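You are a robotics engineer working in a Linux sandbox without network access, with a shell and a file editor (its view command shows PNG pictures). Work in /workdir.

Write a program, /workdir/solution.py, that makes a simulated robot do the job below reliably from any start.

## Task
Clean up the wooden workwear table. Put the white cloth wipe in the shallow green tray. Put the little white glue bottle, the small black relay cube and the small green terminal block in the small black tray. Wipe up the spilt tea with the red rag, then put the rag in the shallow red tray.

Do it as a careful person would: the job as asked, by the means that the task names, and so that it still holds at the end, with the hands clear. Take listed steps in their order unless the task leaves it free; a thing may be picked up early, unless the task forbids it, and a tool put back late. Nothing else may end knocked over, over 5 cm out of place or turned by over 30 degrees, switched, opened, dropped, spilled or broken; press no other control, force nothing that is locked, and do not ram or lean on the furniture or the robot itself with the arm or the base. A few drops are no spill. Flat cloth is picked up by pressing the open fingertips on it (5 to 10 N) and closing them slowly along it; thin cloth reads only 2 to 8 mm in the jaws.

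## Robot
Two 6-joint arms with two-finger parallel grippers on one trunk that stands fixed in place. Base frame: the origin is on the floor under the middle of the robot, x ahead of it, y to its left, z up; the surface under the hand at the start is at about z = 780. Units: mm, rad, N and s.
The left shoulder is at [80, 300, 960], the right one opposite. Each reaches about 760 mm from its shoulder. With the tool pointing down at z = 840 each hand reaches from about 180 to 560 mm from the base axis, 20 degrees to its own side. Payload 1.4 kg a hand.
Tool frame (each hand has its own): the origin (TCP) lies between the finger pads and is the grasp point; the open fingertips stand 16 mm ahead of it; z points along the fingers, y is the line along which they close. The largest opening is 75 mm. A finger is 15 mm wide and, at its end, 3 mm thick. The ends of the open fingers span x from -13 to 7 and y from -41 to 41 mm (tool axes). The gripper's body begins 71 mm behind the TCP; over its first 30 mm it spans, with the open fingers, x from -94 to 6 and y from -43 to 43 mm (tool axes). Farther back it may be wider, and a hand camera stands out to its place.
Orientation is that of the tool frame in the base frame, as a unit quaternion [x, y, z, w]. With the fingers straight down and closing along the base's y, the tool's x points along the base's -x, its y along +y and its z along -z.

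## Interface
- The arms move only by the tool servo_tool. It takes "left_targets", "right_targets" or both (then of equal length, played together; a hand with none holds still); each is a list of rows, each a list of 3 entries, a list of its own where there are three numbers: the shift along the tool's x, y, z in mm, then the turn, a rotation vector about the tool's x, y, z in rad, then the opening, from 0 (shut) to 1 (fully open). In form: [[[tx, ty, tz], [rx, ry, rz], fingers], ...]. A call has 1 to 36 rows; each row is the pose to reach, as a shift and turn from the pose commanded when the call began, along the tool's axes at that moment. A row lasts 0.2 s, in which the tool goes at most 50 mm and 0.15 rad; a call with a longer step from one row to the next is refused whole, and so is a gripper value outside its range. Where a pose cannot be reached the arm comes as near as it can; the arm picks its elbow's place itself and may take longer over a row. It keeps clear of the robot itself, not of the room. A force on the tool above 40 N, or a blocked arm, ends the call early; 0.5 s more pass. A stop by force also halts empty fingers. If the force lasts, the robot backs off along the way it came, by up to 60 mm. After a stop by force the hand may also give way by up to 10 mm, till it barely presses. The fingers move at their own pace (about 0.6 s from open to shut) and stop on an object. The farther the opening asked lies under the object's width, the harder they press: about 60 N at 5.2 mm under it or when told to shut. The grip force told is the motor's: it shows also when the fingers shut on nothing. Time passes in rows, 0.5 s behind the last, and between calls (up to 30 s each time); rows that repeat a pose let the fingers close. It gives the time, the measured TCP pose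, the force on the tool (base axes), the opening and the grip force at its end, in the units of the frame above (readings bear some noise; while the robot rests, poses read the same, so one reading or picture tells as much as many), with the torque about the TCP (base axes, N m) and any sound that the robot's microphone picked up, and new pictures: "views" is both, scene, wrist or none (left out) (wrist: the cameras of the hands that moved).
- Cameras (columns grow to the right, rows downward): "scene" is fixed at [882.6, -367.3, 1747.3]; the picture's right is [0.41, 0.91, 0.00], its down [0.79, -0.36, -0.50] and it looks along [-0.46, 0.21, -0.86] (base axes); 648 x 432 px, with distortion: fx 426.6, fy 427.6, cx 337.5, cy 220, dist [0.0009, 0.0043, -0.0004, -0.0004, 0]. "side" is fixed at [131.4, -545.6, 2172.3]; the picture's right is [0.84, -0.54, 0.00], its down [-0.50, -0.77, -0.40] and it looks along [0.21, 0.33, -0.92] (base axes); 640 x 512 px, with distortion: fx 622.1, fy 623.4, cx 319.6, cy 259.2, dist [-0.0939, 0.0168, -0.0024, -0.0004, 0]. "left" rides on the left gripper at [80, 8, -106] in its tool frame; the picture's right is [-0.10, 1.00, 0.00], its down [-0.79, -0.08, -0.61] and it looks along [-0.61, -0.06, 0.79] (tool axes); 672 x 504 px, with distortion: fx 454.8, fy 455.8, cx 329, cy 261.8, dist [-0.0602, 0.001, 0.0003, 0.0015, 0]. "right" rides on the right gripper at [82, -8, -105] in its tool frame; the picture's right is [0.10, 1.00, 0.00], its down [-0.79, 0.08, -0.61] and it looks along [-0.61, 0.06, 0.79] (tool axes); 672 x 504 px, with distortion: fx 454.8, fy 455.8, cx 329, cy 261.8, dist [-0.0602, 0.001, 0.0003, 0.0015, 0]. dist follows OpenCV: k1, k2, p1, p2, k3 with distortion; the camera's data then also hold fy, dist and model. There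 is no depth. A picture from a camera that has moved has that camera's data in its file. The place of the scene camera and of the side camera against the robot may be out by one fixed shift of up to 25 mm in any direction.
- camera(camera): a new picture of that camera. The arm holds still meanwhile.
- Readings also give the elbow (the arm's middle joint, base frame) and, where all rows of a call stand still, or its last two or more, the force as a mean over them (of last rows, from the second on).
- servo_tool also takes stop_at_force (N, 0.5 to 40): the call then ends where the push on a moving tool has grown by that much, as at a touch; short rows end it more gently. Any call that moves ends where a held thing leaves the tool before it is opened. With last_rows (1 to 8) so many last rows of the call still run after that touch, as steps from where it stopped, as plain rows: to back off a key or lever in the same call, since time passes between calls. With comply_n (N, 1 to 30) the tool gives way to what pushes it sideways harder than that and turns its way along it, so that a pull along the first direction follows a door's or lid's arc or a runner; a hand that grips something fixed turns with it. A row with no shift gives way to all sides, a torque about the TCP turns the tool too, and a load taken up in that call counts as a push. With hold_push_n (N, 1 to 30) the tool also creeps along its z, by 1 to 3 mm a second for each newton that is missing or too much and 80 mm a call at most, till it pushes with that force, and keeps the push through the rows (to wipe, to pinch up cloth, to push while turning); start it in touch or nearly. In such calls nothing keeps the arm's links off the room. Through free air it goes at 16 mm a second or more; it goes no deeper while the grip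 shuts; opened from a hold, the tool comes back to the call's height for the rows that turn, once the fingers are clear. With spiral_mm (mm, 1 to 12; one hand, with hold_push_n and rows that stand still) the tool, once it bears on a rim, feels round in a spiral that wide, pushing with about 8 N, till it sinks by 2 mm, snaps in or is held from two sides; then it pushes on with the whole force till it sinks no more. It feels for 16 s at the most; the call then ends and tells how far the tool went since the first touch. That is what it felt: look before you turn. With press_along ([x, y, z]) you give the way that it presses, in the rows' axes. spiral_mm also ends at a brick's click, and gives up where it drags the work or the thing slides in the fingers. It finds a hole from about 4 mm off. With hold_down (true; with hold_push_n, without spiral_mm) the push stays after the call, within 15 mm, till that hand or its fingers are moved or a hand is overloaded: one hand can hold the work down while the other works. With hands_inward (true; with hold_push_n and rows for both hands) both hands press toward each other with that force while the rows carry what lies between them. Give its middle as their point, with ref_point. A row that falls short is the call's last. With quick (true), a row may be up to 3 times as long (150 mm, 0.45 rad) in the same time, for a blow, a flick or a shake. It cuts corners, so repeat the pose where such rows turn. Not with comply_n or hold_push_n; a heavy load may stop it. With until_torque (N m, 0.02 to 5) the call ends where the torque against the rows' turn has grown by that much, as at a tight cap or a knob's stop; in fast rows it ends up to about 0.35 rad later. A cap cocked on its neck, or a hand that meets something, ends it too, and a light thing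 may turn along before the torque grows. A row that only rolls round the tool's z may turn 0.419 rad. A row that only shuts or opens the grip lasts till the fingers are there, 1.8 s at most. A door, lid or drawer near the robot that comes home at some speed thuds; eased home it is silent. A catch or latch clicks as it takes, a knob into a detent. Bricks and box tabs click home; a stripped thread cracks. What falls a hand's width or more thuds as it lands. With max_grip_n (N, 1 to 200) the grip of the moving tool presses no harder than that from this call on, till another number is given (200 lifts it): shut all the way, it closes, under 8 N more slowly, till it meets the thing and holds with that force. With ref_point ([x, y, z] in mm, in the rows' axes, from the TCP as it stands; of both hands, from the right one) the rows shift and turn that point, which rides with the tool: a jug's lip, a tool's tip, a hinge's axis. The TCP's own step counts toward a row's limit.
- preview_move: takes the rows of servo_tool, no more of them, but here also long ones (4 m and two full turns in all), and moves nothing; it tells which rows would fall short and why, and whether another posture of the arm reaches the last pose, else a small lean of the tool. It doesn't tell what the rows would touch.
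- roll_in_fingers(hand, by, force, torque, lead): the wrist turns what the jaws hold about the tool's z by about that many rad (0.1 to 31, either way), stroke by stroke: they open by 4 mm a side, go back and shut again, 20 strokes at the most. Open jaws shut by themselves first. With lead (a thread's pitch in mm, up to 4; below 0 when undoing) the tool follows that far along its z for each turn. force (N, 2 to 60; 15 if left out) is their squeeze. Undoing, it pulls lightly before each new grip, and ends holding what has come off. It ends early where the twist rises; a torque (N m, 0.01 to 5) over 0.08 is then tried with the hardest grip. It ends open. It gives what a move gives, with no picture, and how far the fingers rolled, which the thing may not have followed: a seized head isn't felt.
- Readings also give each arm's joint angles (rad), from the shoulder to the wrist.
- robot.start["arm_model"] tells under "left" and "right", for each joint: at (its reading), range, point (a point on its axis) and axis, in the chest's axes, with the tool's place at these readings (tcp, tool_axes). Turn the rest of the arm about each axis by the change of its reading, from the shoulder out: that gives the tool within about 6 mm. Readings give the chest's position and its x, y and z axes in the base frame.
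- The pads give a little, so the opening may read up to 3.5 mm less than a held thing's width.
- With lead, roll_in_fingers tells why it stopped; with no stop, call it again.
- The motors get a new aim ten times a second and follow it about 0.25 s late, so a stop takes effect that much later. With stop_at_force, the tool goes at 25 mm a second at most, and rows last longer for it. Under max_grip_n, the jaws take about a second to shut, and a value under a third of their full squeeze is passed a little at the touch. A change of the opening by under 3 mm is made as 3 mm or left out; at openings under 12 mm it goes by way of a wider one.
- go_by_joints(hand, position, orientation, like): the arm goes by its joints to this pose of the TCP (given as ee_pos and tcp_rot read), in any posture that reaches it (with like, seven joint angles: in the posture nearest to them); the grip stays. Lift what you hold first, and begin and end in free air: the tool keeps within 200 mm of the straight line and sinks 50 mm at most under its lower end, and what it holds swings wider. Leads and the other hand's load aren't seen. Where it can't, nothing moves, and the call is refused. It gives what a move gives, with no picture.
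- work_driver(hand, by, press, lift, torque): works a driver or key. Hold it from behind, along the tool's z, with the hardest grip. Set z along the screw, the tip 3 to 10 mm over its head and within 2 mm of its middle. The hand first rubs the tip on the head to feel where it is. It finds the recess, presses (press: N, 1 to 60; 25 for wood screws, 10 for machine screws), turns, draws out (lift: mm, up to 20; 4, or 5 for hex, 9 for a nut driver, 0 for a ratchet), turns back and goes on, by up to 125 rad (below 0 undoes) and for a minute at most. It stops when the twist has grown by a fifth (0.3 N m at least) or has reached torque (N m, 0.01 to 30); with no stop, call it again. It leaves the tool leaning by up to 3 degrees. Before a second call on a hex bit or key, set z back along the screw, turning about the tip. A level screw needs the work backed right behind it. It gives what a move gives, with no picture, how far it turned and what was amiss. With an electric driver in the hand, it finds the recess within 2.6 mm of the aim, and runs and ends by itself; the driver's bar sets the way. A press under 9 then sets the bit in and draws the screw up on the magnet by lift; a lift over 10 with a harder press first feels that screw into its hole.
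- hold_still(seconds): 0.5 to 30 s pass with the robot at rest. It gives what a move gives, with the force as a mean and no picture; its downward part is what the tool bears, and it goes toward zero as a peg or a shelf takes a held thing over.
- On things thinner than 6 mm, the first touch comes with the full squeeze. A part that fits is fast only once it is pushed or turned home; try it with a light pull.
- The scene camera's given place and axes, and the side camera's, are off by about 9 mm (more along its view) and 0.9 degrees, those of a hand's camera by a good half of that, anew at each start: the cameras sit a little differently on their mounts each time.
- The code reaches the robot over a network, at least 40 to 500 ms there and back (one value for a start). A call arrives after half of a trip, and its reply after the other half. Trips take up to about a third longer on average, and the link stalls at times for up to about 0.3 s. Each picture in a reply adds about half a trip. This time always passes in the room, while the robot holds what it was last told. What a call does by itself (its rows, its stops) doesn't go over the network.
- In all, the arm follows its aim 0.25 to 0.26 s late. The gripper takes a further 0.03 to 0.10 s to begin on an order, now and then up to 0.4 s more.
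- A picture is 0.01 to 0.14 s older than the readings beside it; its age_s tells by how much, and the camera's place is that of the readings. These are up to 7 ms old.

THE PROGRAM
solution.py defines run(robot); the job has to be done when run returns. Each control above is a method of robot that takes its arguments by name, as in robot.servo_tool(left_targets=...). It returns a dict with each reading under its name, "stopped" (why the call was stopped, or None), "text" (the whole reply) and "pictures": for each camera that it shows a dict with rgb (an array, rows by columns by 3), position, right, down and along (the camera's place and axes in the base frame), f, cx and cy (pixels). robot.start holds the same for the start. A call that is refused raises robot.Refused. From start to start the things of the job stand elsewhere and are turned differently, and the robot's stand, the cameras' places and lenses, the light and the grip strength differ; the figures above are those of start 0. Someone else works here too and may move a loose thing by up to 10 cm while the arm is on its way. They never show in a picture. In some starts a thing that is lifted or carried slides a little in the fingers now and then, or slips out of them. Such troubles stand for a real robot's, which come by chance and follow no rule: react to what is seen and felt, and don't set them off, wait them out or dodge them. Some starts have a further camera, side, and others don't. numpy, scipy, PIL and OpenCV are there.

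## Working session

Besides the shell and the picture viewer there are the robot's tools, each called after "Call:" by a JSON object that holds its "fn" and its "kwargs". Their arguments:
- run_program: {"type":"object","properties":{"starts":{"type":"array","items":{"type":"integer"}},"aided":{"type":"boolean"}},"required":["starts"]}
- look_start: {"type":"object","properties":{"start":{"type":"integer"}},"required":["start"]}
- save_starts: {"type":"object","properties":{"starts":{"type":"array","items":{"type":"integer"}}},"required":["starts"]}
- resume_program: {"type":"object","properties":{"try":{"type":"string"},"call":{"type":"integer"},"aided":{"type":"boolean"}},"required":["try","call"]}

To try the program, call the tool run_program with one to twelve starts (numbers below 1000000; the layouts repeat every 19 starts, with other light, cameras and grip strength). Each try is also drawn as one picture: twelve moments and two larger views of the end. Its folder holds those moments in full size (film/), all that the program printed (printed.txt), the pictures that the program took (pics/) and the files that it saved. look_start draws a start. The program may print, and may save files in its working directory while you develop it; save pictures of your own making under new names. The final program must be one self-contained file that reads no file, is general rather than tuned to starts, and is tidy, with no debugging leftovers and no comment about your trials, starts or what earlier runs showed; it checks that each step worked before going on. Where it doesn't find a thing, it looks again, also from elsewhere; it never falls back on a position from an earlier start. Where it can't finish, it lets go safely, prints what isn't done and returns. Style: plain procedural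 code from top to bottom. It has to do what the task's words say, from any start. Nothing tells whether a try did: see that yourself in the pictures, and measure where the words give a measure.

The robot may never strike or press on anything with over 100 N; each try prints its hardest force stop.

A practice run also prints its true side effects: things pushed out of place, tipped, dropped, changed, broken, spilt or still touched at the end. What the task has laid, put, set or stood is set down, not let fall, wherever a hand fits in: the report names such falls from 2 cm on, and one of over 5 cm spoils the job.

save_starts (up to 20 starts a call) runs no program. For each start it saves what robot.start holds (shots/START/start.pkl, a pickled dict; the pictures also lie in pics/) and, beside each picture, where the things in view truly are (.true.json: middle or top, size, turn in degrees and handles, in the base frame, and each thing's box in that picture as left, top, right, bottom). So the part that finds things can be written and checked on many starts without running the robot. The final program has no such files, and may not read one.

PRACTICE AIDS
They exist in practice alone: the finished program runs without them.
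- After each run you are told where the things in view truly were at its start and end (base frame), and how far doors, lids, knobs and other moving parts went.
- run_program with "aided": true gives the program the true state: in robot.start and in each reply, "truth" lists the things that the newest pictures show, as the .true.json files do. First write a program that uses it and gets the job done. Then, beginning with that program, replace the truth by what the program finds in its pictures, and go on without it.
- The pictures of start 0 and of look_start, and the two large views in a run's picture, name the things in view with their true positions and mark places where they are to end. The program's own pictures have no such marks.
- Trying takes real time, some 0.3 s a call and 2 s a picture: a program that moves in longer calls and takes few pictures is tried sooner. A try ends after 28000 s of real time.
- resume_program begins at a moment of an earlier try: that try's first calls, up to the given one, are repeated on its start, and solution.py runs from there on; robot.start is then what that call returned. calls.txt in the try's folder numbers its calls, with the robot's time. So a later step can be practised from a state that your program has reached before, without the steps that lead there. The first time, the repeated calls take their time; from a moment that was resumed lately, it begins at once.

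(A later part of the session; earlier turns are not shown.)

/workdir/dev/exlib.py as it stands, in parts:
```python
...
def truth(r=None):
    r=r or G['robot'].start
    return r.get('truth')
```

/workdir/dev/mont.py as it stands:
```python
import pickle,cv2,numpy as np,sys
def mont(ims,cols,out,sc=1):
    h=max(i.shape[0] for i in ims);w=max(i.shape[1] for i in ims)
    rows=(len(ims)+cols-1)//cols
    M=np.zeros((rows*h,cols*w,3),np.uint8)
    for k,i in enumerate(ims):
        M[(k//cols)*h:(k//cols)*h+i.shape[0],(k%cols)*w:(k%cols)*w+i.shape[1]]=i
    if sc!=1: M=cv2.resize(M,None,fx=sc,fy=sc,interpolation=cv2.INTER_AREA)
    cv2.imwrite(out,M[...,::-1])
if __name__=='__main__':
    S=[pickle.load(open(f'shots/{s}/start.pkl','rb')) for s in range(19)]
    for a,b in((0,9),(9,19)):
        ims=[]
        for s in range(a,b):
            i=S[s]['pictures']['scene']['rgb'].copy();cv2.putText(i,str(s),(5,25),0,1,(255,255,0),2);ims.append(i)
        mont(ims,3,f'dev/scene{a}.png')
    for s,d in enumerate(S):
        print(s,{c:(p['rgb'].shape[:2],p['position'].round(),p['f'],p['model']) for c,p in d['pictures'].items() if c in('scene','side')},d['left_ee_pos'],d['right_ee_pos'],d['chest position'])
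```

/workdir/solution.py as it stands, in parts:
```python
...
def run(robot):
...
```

Call:
{"fn": "run_program", "kwargs": {"starts": [0], "aided": true}}

```text
start 0: the program ran to its end; ended at 76 s after 50 calls; force stops 0; side effects: none; picture: runs/002_start0/film.png
truly, at the start (base frame, mm): white wipe middle [400.0, -332.0, 781.0], its own corners [[501.0, -381.0, 781.0], [499.0, -381.0, 783.0], [301.0, -376.0, 782.0], [301.0, -379.0, 781.0]], 52% lying open; green pass tray top [369.0, -142.0, 783.0], turned -21.0 degrees; glue bottle middle [303.0, -432.0, 827.0], turned -173.0 degrees; black parts tray middle [641.0, -332.0, 800.0], turned 90.0 degrees; relay middle [483.0, -557.0, 793.0], turned -160.0 degrees; four-way terminal block middle [643.0, -523.0, 789.0], turned 177.0 degrees; shop rag middle [448.0, 241.0, 781.0], its own corners [[587.0, 134.0, 782.0], [558.0, 371.0, 784.0], [318.0, 345.0, 782.0], [346.0, 107.0, 781.0]], 100% lying open; red reject tray middle [360.0, 31.0, 791.0], turned 1.0 degrees; green pass tray middle [369.0, -142.0, 791.0], turned -21.0 degrees
truly, at the end (base frame, mm): white wipe middle [364.0, -186.0, 795.0], its own corners [[464.0, -252.0, 781.0], [375.0, -189.0, 786.0], [346.0, -193.0, 796.0], [268.0, -229.0, 780.0]], 48% lying open; green pass tray top [369.0, -142.0, 783.0], turned -21.0 degrees; glue bottle middle [303.0, -432.0, 827.0], turned -173.0 degrees; black parts tray middle [641.0, -332.0, 800.0], turned 90.0 degrees; relay middle [483.0, -557.0, 793.0], turned -160.0 degrees; four-way terminal block middle [643.0, -523.0, 789.0], turned 177.0 degrees; shop rag middle [448.0, 241.0, 781.0], its own corners [[587.0, 134.0, 782.0], [558.0, 371.0, 784.0], [318.0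, 345.0, 782.0], [346.0, 107.0, 781.0]], 100% lying open; red reject tray middle [360.0, 31.0, 791.0], turned 1.0 degrees; green pass tray middle [369.0, -142.0, 791.0], turned -21.0 degrees
0.  -1.  -3.9] [-0.   0.2 -0.2] F [9.4, -0.6, 0.8] gap 74.9 0.1 stop None
black          t=43.8 pos [ 638.1 -333.6  867.5] err [ -2.9  -1.6 -12.5] [ 0.1  1.4 -0.3] F [2.6, 0.3, -0.2] gap 74.9 0.0 stop None
black          t=45.0 pos [ 644.1 -333.6  937.5] err [ 3.1 -1.6  7.5] [-0.1 -1.4 -0.1] F [-11.7, 0.8, -2.7] gap 74.9 0.0 stop None
wipe900        t=47.5 pos [ 401.7 -330.9  896.3] err [ 1.7  1.1 -3.7] [ 0.1  0.3 -0.1] F [0.4, 1.0, -0.9] gap 74.9 0.1 stop None
wipe           t=48.9 pos [ 402.8 -331.   831.1] err [2.8 1.  6.1] [ 0.  -0.6 -0.1] F [0.1, 1.2, 2.2] gap 74.9 0.1 stop None
touch          t=51.8 pos [ 402.5 -331.6  800.3] err [ 2.5  0.4 20.3] [-0.1 -0.6  0. ] F [-0.8, -0.6, 0.6] gap 74.9 0.0 stop stopped in row 11 (right hand): the force on the tool changed by as much as was asked; the commanded pose now lies on the row's line, as far along as the tool got
   TEXT ['t: 51.8', "right joints allow a turn about the tool's z of: [2.269, -1.92]", "stopped in row 11 (right hand): the force on the tool changed by as much as was asked; the commanded pose now lies on the row's line, as far along as the tool got"]
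push           t=53.5 pos [ 404.3 -332.   798.2] err [ 1.8 -0.4 -2.1] [-0.1 -0.5 -0.1] F [-0.1, 0.6, 6.3] gap 74.9 0.1 stop None
   TEXT ['t: 53.5', "right joints allow a turn about the tool's z of: [2.269, -1.92]"]
pinch          t=57.4 pos [ 406.  -337.9  796. ] err [ 1.7 -5.9 -2.2] [-1.4 -0.2 -0. ] F [-1.5, -0.3, 9.9] gap 1.4 60.3 stop None
   TEXT ['t: 57.4', "right joints allow a turn about the tool's z of: [2.269, -1.92]"]
lift           t=59.2 pos [ 395.8 -330.2  835. ] err [ -4.2   1.8 -25. ] [1.  1.5 0.2] F [-1.0, 0.0, -2.0] gap 1.4 60.1 stop None
lift           t=61.3 pos [ 396.4 -331.5  914.3] err [ -3.6   0.5 -25.7] [ 1.   1.6 -0. ] F [-1.2, 0.6, -2.4] gap 1.4 60.2 stop None
over           t=64.9 pos [ 368.6 -141.7  928.6] err [ -0.4   0.3 -11.4] [ 1.4 -0.   0.4] F [-1.4, -1.7, -0.1] gap 1.4 59.6 stop None
down           t=68.4 pos [ 369.9 -136.9  806.4] err [ 0.9  5.1 -5.6] [ 2.  -0.   0.5] F [-1.0, -1.9, 2.7] gap 1.4 59.6 stop None
open           t=70.6 pos [ 368.4 -136.   802.8] err [-0.6  6.  -9.2] [2.  0.2 0.1] F [0.4, 0.4, 2.8] gap 52.2 0.0 stop None
up             t=73.3 pos [ 365.4 -139.2  929.2] err [ -3.6   2.8 -20.8] [1.4 1.5 0.1] F [-0.7, 0.1, -2.2] gap 52.2 0.1 stop None
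home           t=75.7 pos [ 301.5 -348.   980.6] err [  1.5   2.  -19.4] [ 1.6  0.9 -0.1] F [-0.9, 1.0, -1.2] gap 74.9 0.2 stop None
real 243.6455078125
```

```bash
cd /workdir; ls runs/002_start0 runs/002_start0/pics | head -80; cut -c1-260 runs/002_start0/printed.txt | head -75
```

```text
runs/002_start0:
calls.txt
film
film.png
log.pkl
pics
printed.txt
solution.py

runs/002_start0/pics:
000_left.json
000_left.png
000_right.json
000_right.png
000_scene.json
000_scene.png
000_side.json
000_side.png
001_right.json
001_right.png
002_right.json
002_right.png
003_right.json
003_right.png
005_right.json
005_right.png
031_right.json
031_right.png
031_scene.json
031_scene.png
032_right.json
032_right.png
034_right.json
034_right.png
034_scene.json
034_scene.png
035_right.json
035_right.png
037_right.json
037_right.png
037_scene.json
037_scene.png
038_right.json
038_right.png
040_right.json
040_right.png
040_scene.json
040_scene.png
041_right.json
041_right.png
043_right.json
043_right.png
046_right.json
046_right.png
048_right.json
048_right.png
048_scene.json
048_scene.png
049_right.json
049_right.png
049_scene.json
049_scene.png
050_right.json
050_right.png
050_scene.json
050_scene.png
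051_side.json
051_side.png
052_right.json
052_right.png
052_scene.json
052_scene.png
053_right.json
053_right.png
053_scene.json
053_scene.png
055_right.json
055_right.png
055_scene.json
055_scene.png
<class 'list'> [{'name': 'white wipe', 'centre': [400.0, -332.0, 781.0], 'corners': [[299.0, -279.0, 781.0], [301.0, -379.0, 781.0], [501.0, -381.0, 781.0], [500.0, -282.0, 781.0]], 'top_z': 788.0, 'own_corners': [[501.0, -381.0, 781.0], [499.0, -381.0, 783.0]
wipe900        t=1.6 pos [ 398.8 -330.2  902.5] err [-1.2  1.8  2.5] [0.  0.1 0. ] F [1.8, 0.8, -1.6] gap 74.9 0.0 stop None
t: 1.6
left_ee_pos: [306.5, 300.1, 1012.3]
left_tcp_rot: [0.006, 1.0, 0.003, 0.002]
left_ft_force: [-0.1, -1.1, -0.2]
left_ft_torque: [0.05, 0.01, -0.01]
left_finger_gap: 74.9
left_finger_force: 0.0
left_joint angles: [0.005, 0.072, 0.0, 1.623, 1.443, 1.578, -0.007]
left_elbow: [99.0, 299.9, 1222.9]
right_ee_pos: [398.8, -330.2, 902.5]
right_tcp_rot: [0.0, 1.0, 0.0, -0.001]
right_ft_force: [1.8, 0.8, -1.6]
right_ft_torque: [0.04, 0.06, -0.07]
right_finger_gap: 74.9
right_finger_force: 0.0
right_joint angles: [-0.079, 0.463, 0.0, 1.562, 1.119, 1.571, -0.079]
right_elbow: [197.0, -310.8, 1196.0]
right joints allow a turn about the tool's z of: [2.269, -1.92]
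chest position: [-0.0, -0.0, 960.0]
chest axes: [[1.0, 0.0, 0.0], [0.0, 1.0, 0.0], [0.0, 0.0, 1.0]]
dict_keys(['stopped', 'text', 't', 'left_ee_pos', 'left_tcp_rot', 'left_ft_force', 'left_ft_torque', 'left_finger_gap', 'left_finger_force', 'left_joint angles', 'left_elbow', 'right_ee_pos', 'right_tcp_rot', 'right_ft_force', 'right_ft_torque', 'right_finger_
wipe830        t=3.0 pos [ 403.2 -331.1  835.1] err [3.2 0.9 5.1] [-0.1 -0.7  0. ] F [-0.2, 1.3, 1.8] gap 74.9 0.0 stop None
g.5            t=5.3 pos [ 401.  -331.8  832.7] err [1.  0.2 2.7] [-0.1 -0.5  0. ] F [-3.2, 0.9, 0.5] gap 37.1 0.1 stop None
g0             t=7.1 pos [ 400.8 -331.9  832.3] err [0.8 0.1 2.3] [-0.1 -0.3 -0.1] F [-2.8, 1.5, 0.9] gap 0.0 43.0 stop None
g1             t=9.4 pos [ 401.2 -331.9  831.9] err [1.2 0.1 1.9] [-0.1 -0.5  0. ] F [-1.7, 0.6, 0.0] gap 74.9 0.0 stop None
[3, 0, 0]      t=10.3 pos [ 402.7 -332.2  831.6] err [-0.3 -0.2  1.6] [-0.1 -0.3  0. ] F [-4.4, 0.0, -0.3] gap 74.9 0.0 stop None
[3, 0, 0]      t=11.2 pos [ 406.2 -332.   831.2] err [0.2 0.  1.2] [-0.1 -0.5  0. ] F [-4.4, 0.1, 0.5] gap 74.9 0.1 stop None
[3, 0, 0]      t=12.0 pos [ 408.9 -332.5  832.2] err [-0.1 -0.5  2.2] [-0.1 -0.5  0. ] F [-5.0, 0.7, 0.4] gap 74.9 0.1 stop None
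[-3, 0, 0]     t=12.9 pos [ 408.4 -332.4  831.7] err [ 2.4 -0.4  1.7] [-0.1 -0.3  0. ] F [2.3, -0.4, 1.1] gap 74.9 0.0 stop None
[-3, 0, 0]     t=13.7 pos [ 402.6 -331.3  828.7] err [-0.4  0.7 -1.3] [0.  0.5 0.1] F [3.9, -0.1, 0.1] gap 74.9 0.0 stop None
[-3, 0, 0]     t=14.6 pos [ 398.7 -331.9  826.3] err [-1.3  0.1 -3.7] [0.  0.8 0. ] F [4.6, 0.6, -0.2] gap 74.9 0.1 stop None
[-3, 0, 0]     t=15.5 pos [ 396.2 -331.6  826.9] err [-0.8  0.4 -3.1] [0.  0.8 0. ] F [3.0, -0.6, -1.3] gap 74.9 0.1 stop None
[0, 3, 0]      t=16.3 pos [ 395.5 -329.9  826.8] err [-1.5 -0.9 -3.2] [0.  0.8 0.1] F [4.7, -0.9, -0.2] gap 74.9 0.0 stop None
[0, 3, 0]      t=17.2 pos [ 395.4 -327.6  826.7] err [-1.6 -1.6 -3.3] [0.  0.8 0.1] F [3.5, -1.1, -1.1] gap 74.9 0.0 stop None
[0, 3, 0]      t=18.1 pos [ 395.9 -324.   827.2] err [-1.1 -1.  -2.8] [0.  0.7 0.1] F [3.6, -1.2, -0.9] gap 74.9 0.1 stop None
[0, -3, 0]     t=18.9 pos [ 395.6 -326.   826.9] err [-1.4  0.  -3.1] [ 0.   0.8 -0.1] F [-1.1, 0.1, -0.7] gap 74.9 0.1 stop None
[0, -3, 0]     t=19.8 pos [ 395.6 -327.2  827.2] err [-1.4  1.8 -2.8] [0.  0.8 0. ] F [2.9, 1.1, -1.0] gap 74.9 0.0 stop None
[0, -3, 0]     t=20.6 pos [ 395.2 -330.1  827.1] err [-1.8  1.9 -2.9] [ 0.   0.7 -0.1] F [2.9, 0.6, -0.9] gap 74.9 0.1 stop None
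[0, 0, 3]      t=21.5 pos [ 395.3 -330.9  828.5] err [-1.7  1.1 -4.5] [ 0.   0.7 -0.1] F [3.4, 0.7, -3.0] gap 74.9 0.1 stop None
[0, 0, 3]      t=22.4 pos [ 394.2 -330.9  830.3] err [-2.8  1.1 -5.7] [0.  0.9 0. ] F [2.3, -0.5, -3.6] gap 74.9 0.0 stop None
[0, 0, 3]      t=23.2 pos [ 393.9 -331.3  832.4] err [-3.1  0.7 -6.6] [0.  0.9 0. ] F [-2.8, 1.7, -2.8] gap 74.9 0.0 stop None
[0, 0, -3]     t=24.1 pos [ 394.3 -331.5  832.3] err [-2.7  0.5 -3.7] [ 0.   0.8 -0.1] F [1.0, 0.8, -1.1] gap 74.9 0.0 stop None
[0, 0, -3]     t=24.9 pos [ 396.2 -331.3  831.9] err [-0.8  0.7 -1.1] [ 0.   0.3 -0.1] F [2.7, 0.5, -1.0] gap 74.9 0.1 stop None
[0, 0, -3]     t=25.8 pos [ 397.4 -331.8  831. ] err [0.4 0.2 1. ] [0.  0.1 0. ] F [0.4, 0.8, 1.5] gap 74.9 0.2 stop None
up             t=27.5 pos [ 399.8 -330.8  944.7] err [-0.2  1.2 -5.3] [0.  0.9 0.1] F [2.7, -0.3, -1.5] gap 74.9 0.1 stop None
bottle         t=29.1 pos [ 305.5 -432.2  960.2] err [ 2.5 -0.2  0.2] [-0.   0.4  0.7] F [5.0, -1.8, 1.3] gap 74.9 0.1 stop None
bottle         t=30.4 pos [ 305.1 -432.9  924.2] err [ 2.1 -0.9  4.2] [-0.5 -0.5  0.6] F [1.1, -0.3, 1.9] gap 74.9 0.2 stop None
bottle         t=31.5 pos [ 302.2 -431.   954.9] err [-0.8  1.  -5.1] [0.2 0.8 0.5] F [-1.5, 0.6, -3.0] gap 74.9 0.1 stop None
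relay          t=33.8 pos [ 482.6 -552.2  905.2] err [-0.4  4.8  5.2] [-0.3 -0.3  0.3] F [-9.3, 5.4, -1.0] gap 74.9 0.0 stop None
relay          t=35.0 pos [ 485.  -555.   857.9] err [2.  2.  7.9] [-0.3 -0.4  0.2] F [2.4, -1.1, 2.4] gap 74.9 0.0 stop None
relay          t=36.2 pos [ 482.2 -554.8  891.8] err [-0.8  2.2 -8.2] [0.3 0.8 0.2] F [-1.6, 1.1, -2.0] gap 74.9 0.0 stop None
block          t=38.0 pos [ 644.  -526.6  905.6] err [ 1.  -3.6  5.6] [-0.1 -1.  -0.5] F [-13.4, 4.8, -1.9] gap 74.9 0.0 stop None
block          t=39.4 pos [ 639.1 -524.3  840.4] err [-3.9 -1.3 -9.6] [ 0.7  1.2 -0.4] F [13.4, -5.9, -0.3] gap 74.9 0.1 stop None
block          t=40.5 pos [ 642.5 -525.2  906.7] err [-0.5 -2.2  6.7] [-0.1 -0.8 -0.4] F [-13.5, 4.9, -2.3] gap 74.9 0.1 stop None
black          t=42.6 pos [ 641.  -333.   926.1] err [ 0.  -1.  -3.9] [-0.   0.2 -0.2] F [9.4, -0.6, 0.8] gap 74.9 0.1 stop None
black          t=43.8 pos [ 638.1 -333.6  867.5] err [ -2.9  -1.6 -12.5] [ 0.1  1.4 -0.3] F [2.6, 0.3, -0.2] gap 74.9 0.0 stop None
black          t=45.0 pos [ 644.1 -333.6  937.5] err [ 3.1 -1.6  7.5] [-0.1 -1.4 -0.1] F [-11.7, 0.8, -2.7] gap 74.9 0.0 stop None
wipe900        t=47.5 pos [ 401.7 -330.9  896.3] err [ 1.7  1.1 -3.7] [ 0.1  0.3 -0.1] F [0.4, 1.0, -0.9] gap 74.9 0.1 stop None
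wipe           t=48.9 pos [ 402.8 -331.   831.1] err [2.8 1.  6.1] [ 0.  -0.6 -0.1] F [0.1, 1.2, 2.2] gap 74.9 0.1 stop None
touch          t=51.8 pos [ 402.5 -331.6  800.3] err [ 2.5  0.4 20.3] [-0.1 -0.6  0. ] F [-0.8, -0.6, 0.6] gap 74.9 0.0 stop stopped in row 11 (right hand): the force on the tool changed by as much as was asked; the commanded pose now lies on the row's line, a
   TEXT ['t: 51.8', "right joints allow a turn about the tool's z of: [2.269, -1.92]", "stopped in row 11 (right hand): the force on the tool changed by as much as was asked; the commanded pose now lies on the row's line, as far along as the tool got"]
push           t=53.5 pos [ 404.3 -332.   798.2] err [ 1.8 -0.4 -2.1] [-0.1 -0.5 -0.1] F [-0.1, 0.6, 6.3] gap 74.9 0.1 stop None
   TEXT ['t: 53.5', "right joints allow a turn about the tool's z of: [2.269, -1.92]"]
pinch          t=57.4 pos [ 406.  -337.9  796. ] err [ 1.7 -5.9 -2.2] [-1.4 -0.2 -0. ] F [-1.5, -0.3, 9.9] gap 1.4 60.3 stop None
   TEXT ['t: 57.4', "right joints allow a turn about the tool's z of: [2.269, -1.92]"]
lift           t=59.2 pos [ 395.8 -330.2  835. ] err [ -4.2   1.8 -25. ] [1.  1.5 0.2] F [-1.0, 0.0, -2.0] gap 1.4 60.1 stop None
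lift           t=61.3 pos [ 396.4 -331.5  914.3] err [ -3.6   0.5 -25.7] [ 1.   1.6 -0. ] F [-1.2, 0.6, -2.4] gap 1.4 60.2 stop None
over           t=64.9 pos [ 368.6 -141.7  928.6] err [ -0.4   0.3 -11.4] [ 1.4 -0.   0.4] F [-1.4, -1.7, -0.1] gap 1.4 59.6 stop None
down           t=68.4 pos [ 369.9 -136.9  806.4] err [ 0.9  5.1 -5.6] [ 2.  -0.   0.5] F [-1.0, -1.9, 2.7] gap 1.4 59.6 stop None
open           t=70.6 pos [ 368.4 -136.   802.8] err [-0.6  6.  -9.2] [2.  0.2 0.1] F [0.4, 0.4, 2.8] gap 52.2 0.0 stop None
up             t=73.3 pos [ 365.4 -139.2  929.2] err [ -3.6   2.8 -20.8] [1.4 1.5 0.1] F [-0.7, 0.1, -2.2] gap 52.2 0.1 stop None
home           t=75.7 pos [ 301.5 -348.   980.6] err [  1.5   2.  -19.4] [ 1.6  0.9 -0.1] F [-0.9, 1.0, -1.2] gap 74.9 0.2 stop None
real 243.6455078125
```

View /workdir/runs/002_start0/film.png

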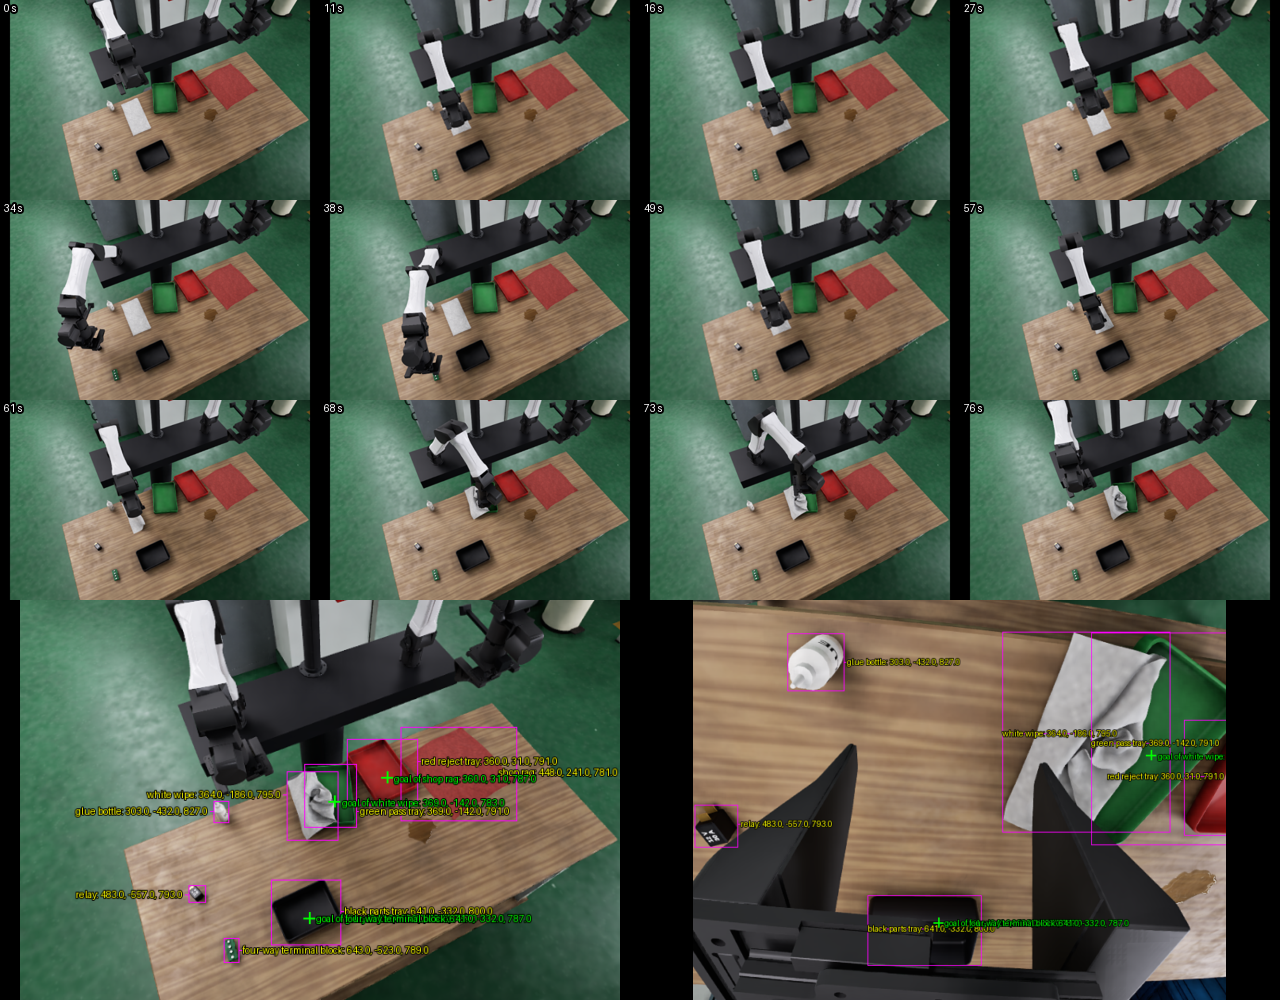

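```bash
cd /workdir; cat > dev/mp.py <<'E'
import sys,glob,os; sys.path.insert(0,'/workdir/dev')
from mont import *
# usage: mp.py rundir cols scale name1 name2 ...
d=sys.argv[1];cols=int(sys.argv[2]);sc=float(sys.argv[3]);ims=[]
for n in sys.argv[4:]:
    for f in sorted(glob.glob(f'{d}/pics/{n}*.png')):
        i=cv2.imread(f)[...,::-1].copy();cv2.putText(i,os.path.basename(f)[:-4],(5,22),0,.7,(255,255,0),2);ims.append(i)
mont(ims,cols,'/workdir/dev/m.png',sc)
E
python3 dev/mp.py runs/002_start0 3 1 002 003 005 032_r 035_r 038_r 040_r 041_r 046_r; cp dev/m.png dev/m1.png; python3 dev/mp.py runs/002_start0 3 0.8 048_r 049_r 050_r 050_s 052_r 052_s 053_r 055_r 055_s
```

```text
(no output)
```

View /workdir/dev/m1.png

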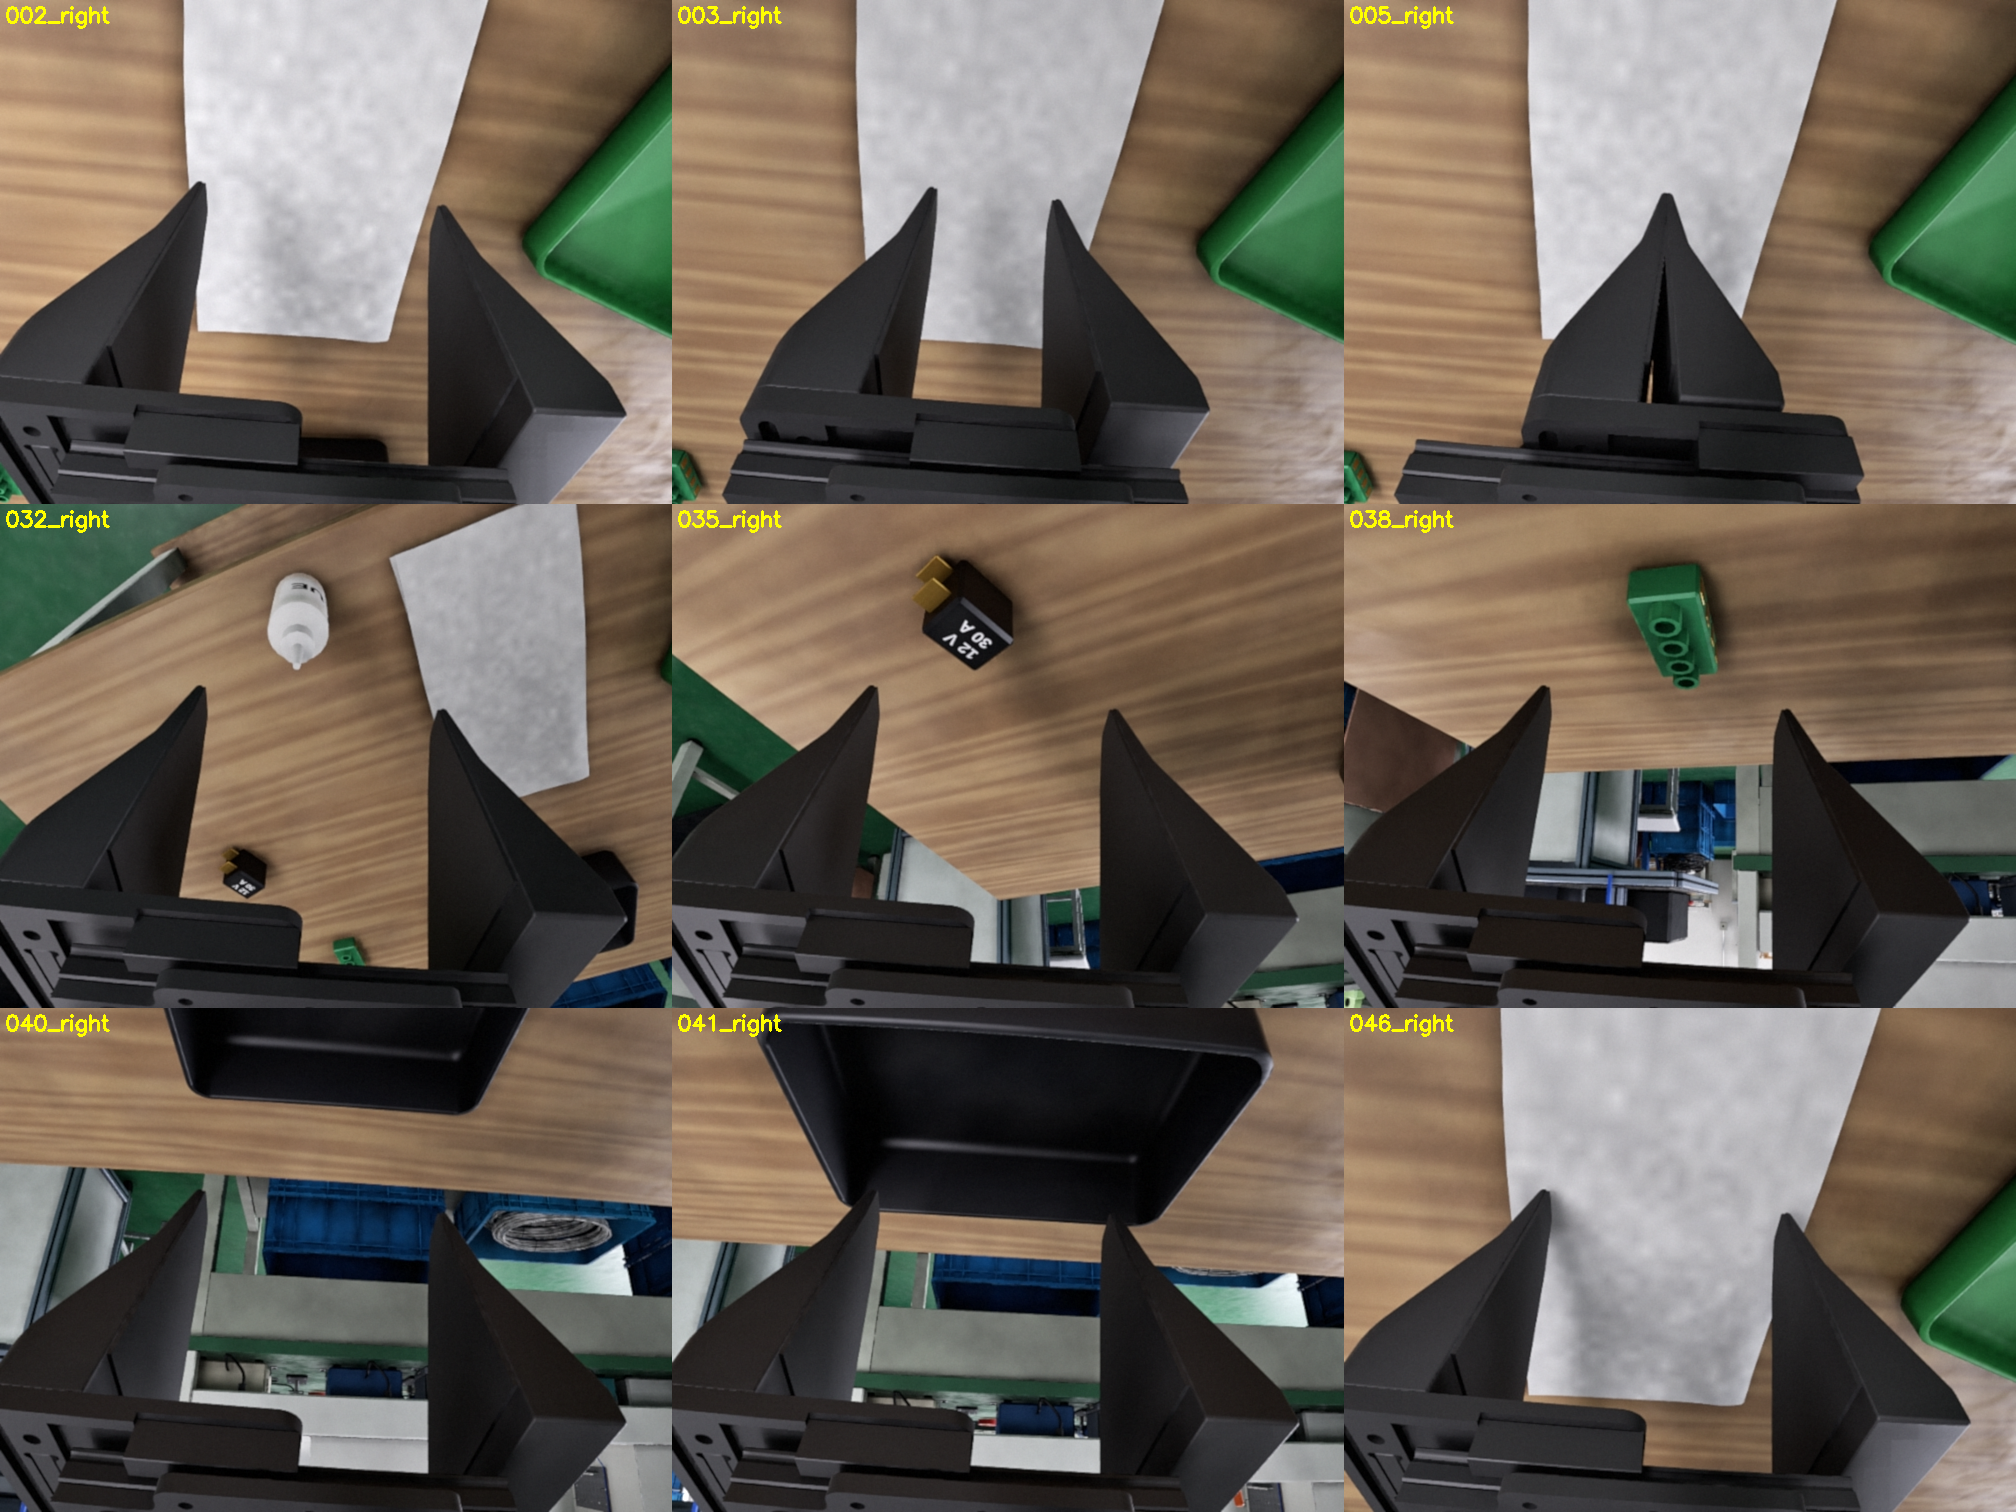

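View /workdir/dev/m.png

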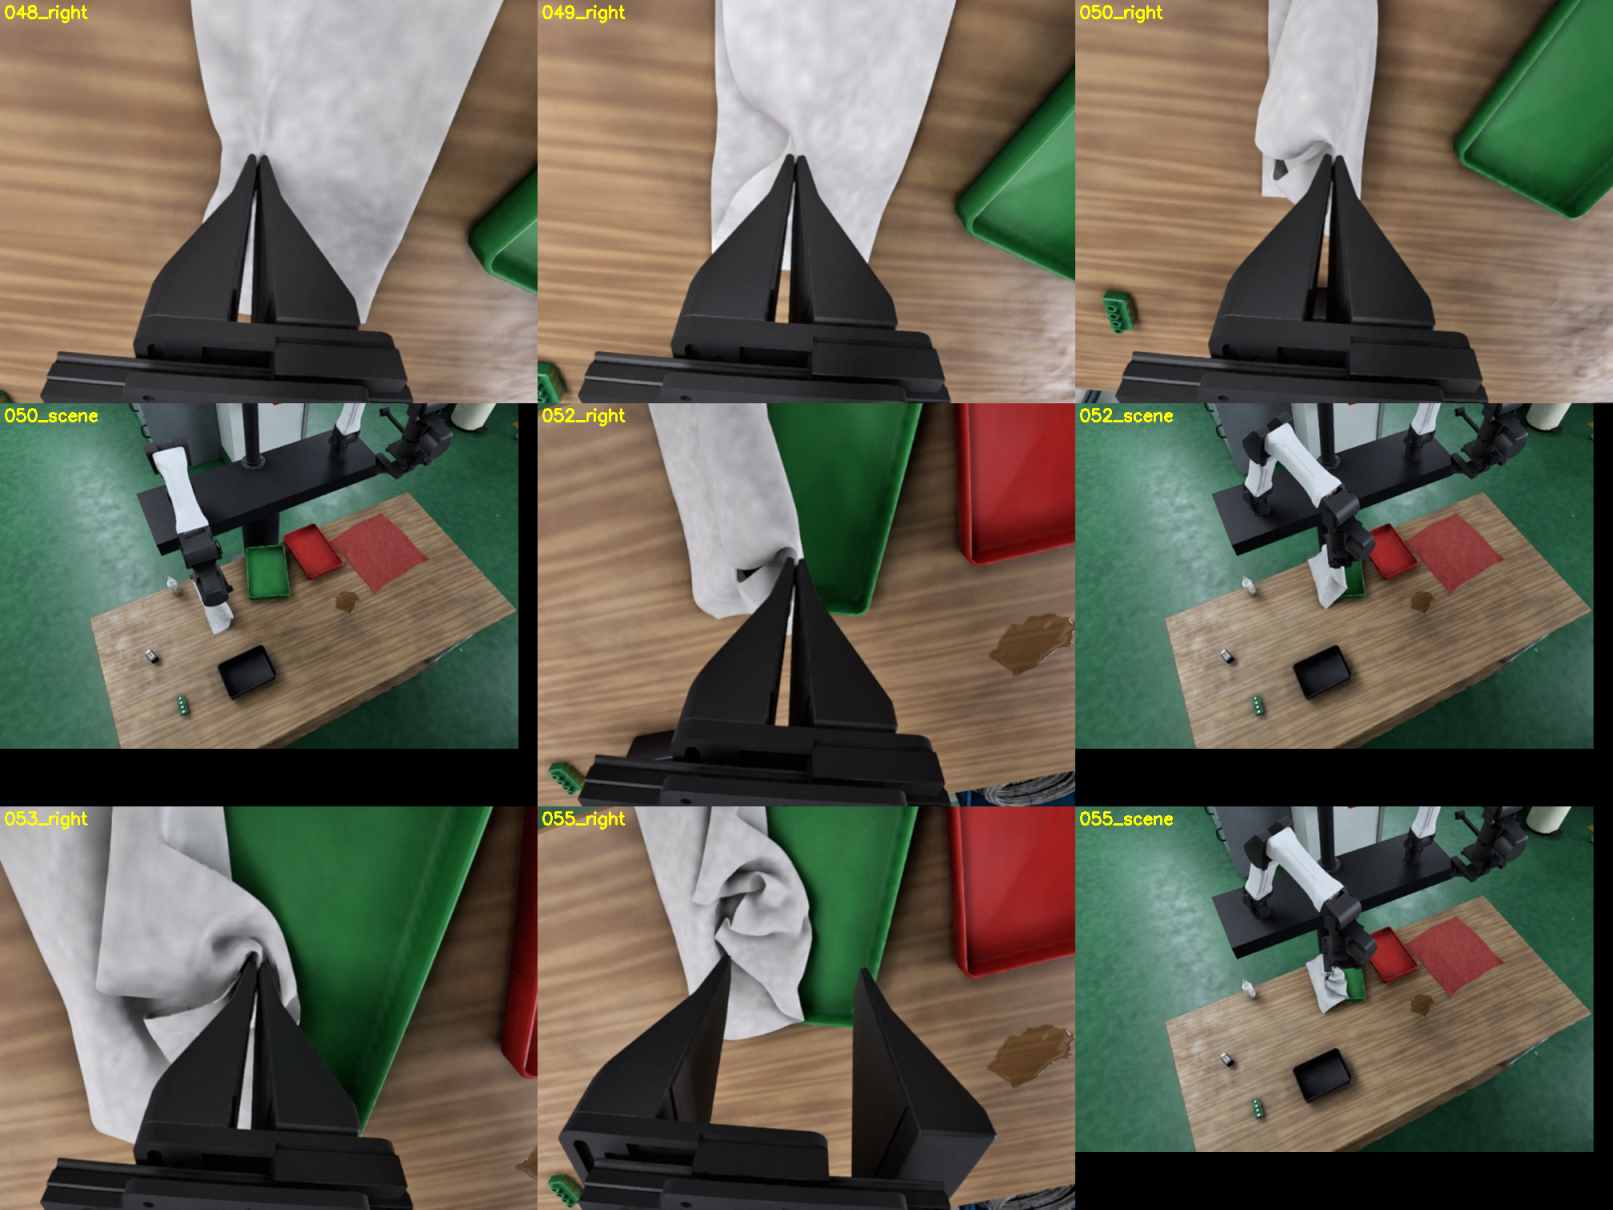

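```bash
cd /workdir
python3 - <<'E'
import cv2,numpy as np
a=cv2.imread('shots/14/pics/000_scene.png')[0:220,150:450]
b=cv2.imread('shots/15/pics/000_side.png')[40:260,170:470]
c=cv2.imread('shots/4/pics/000_scene.png')[0:220,200:500]
d=cv2.imread('shots/7/pics/000_scene.png')[0:220,110:410]
m=np.vstack([np.hstack([a,b]),np.hstack([c,d])])
m=(255*(m/255.)**0.6).astype(np.uint8)
cv2.imwrite('dev/m.png',cv2.resize(m,None,fx=2.6,fy=2.6,interpolation=cv2.INTER_CUBIC))
E
```

```text
(no output)
```

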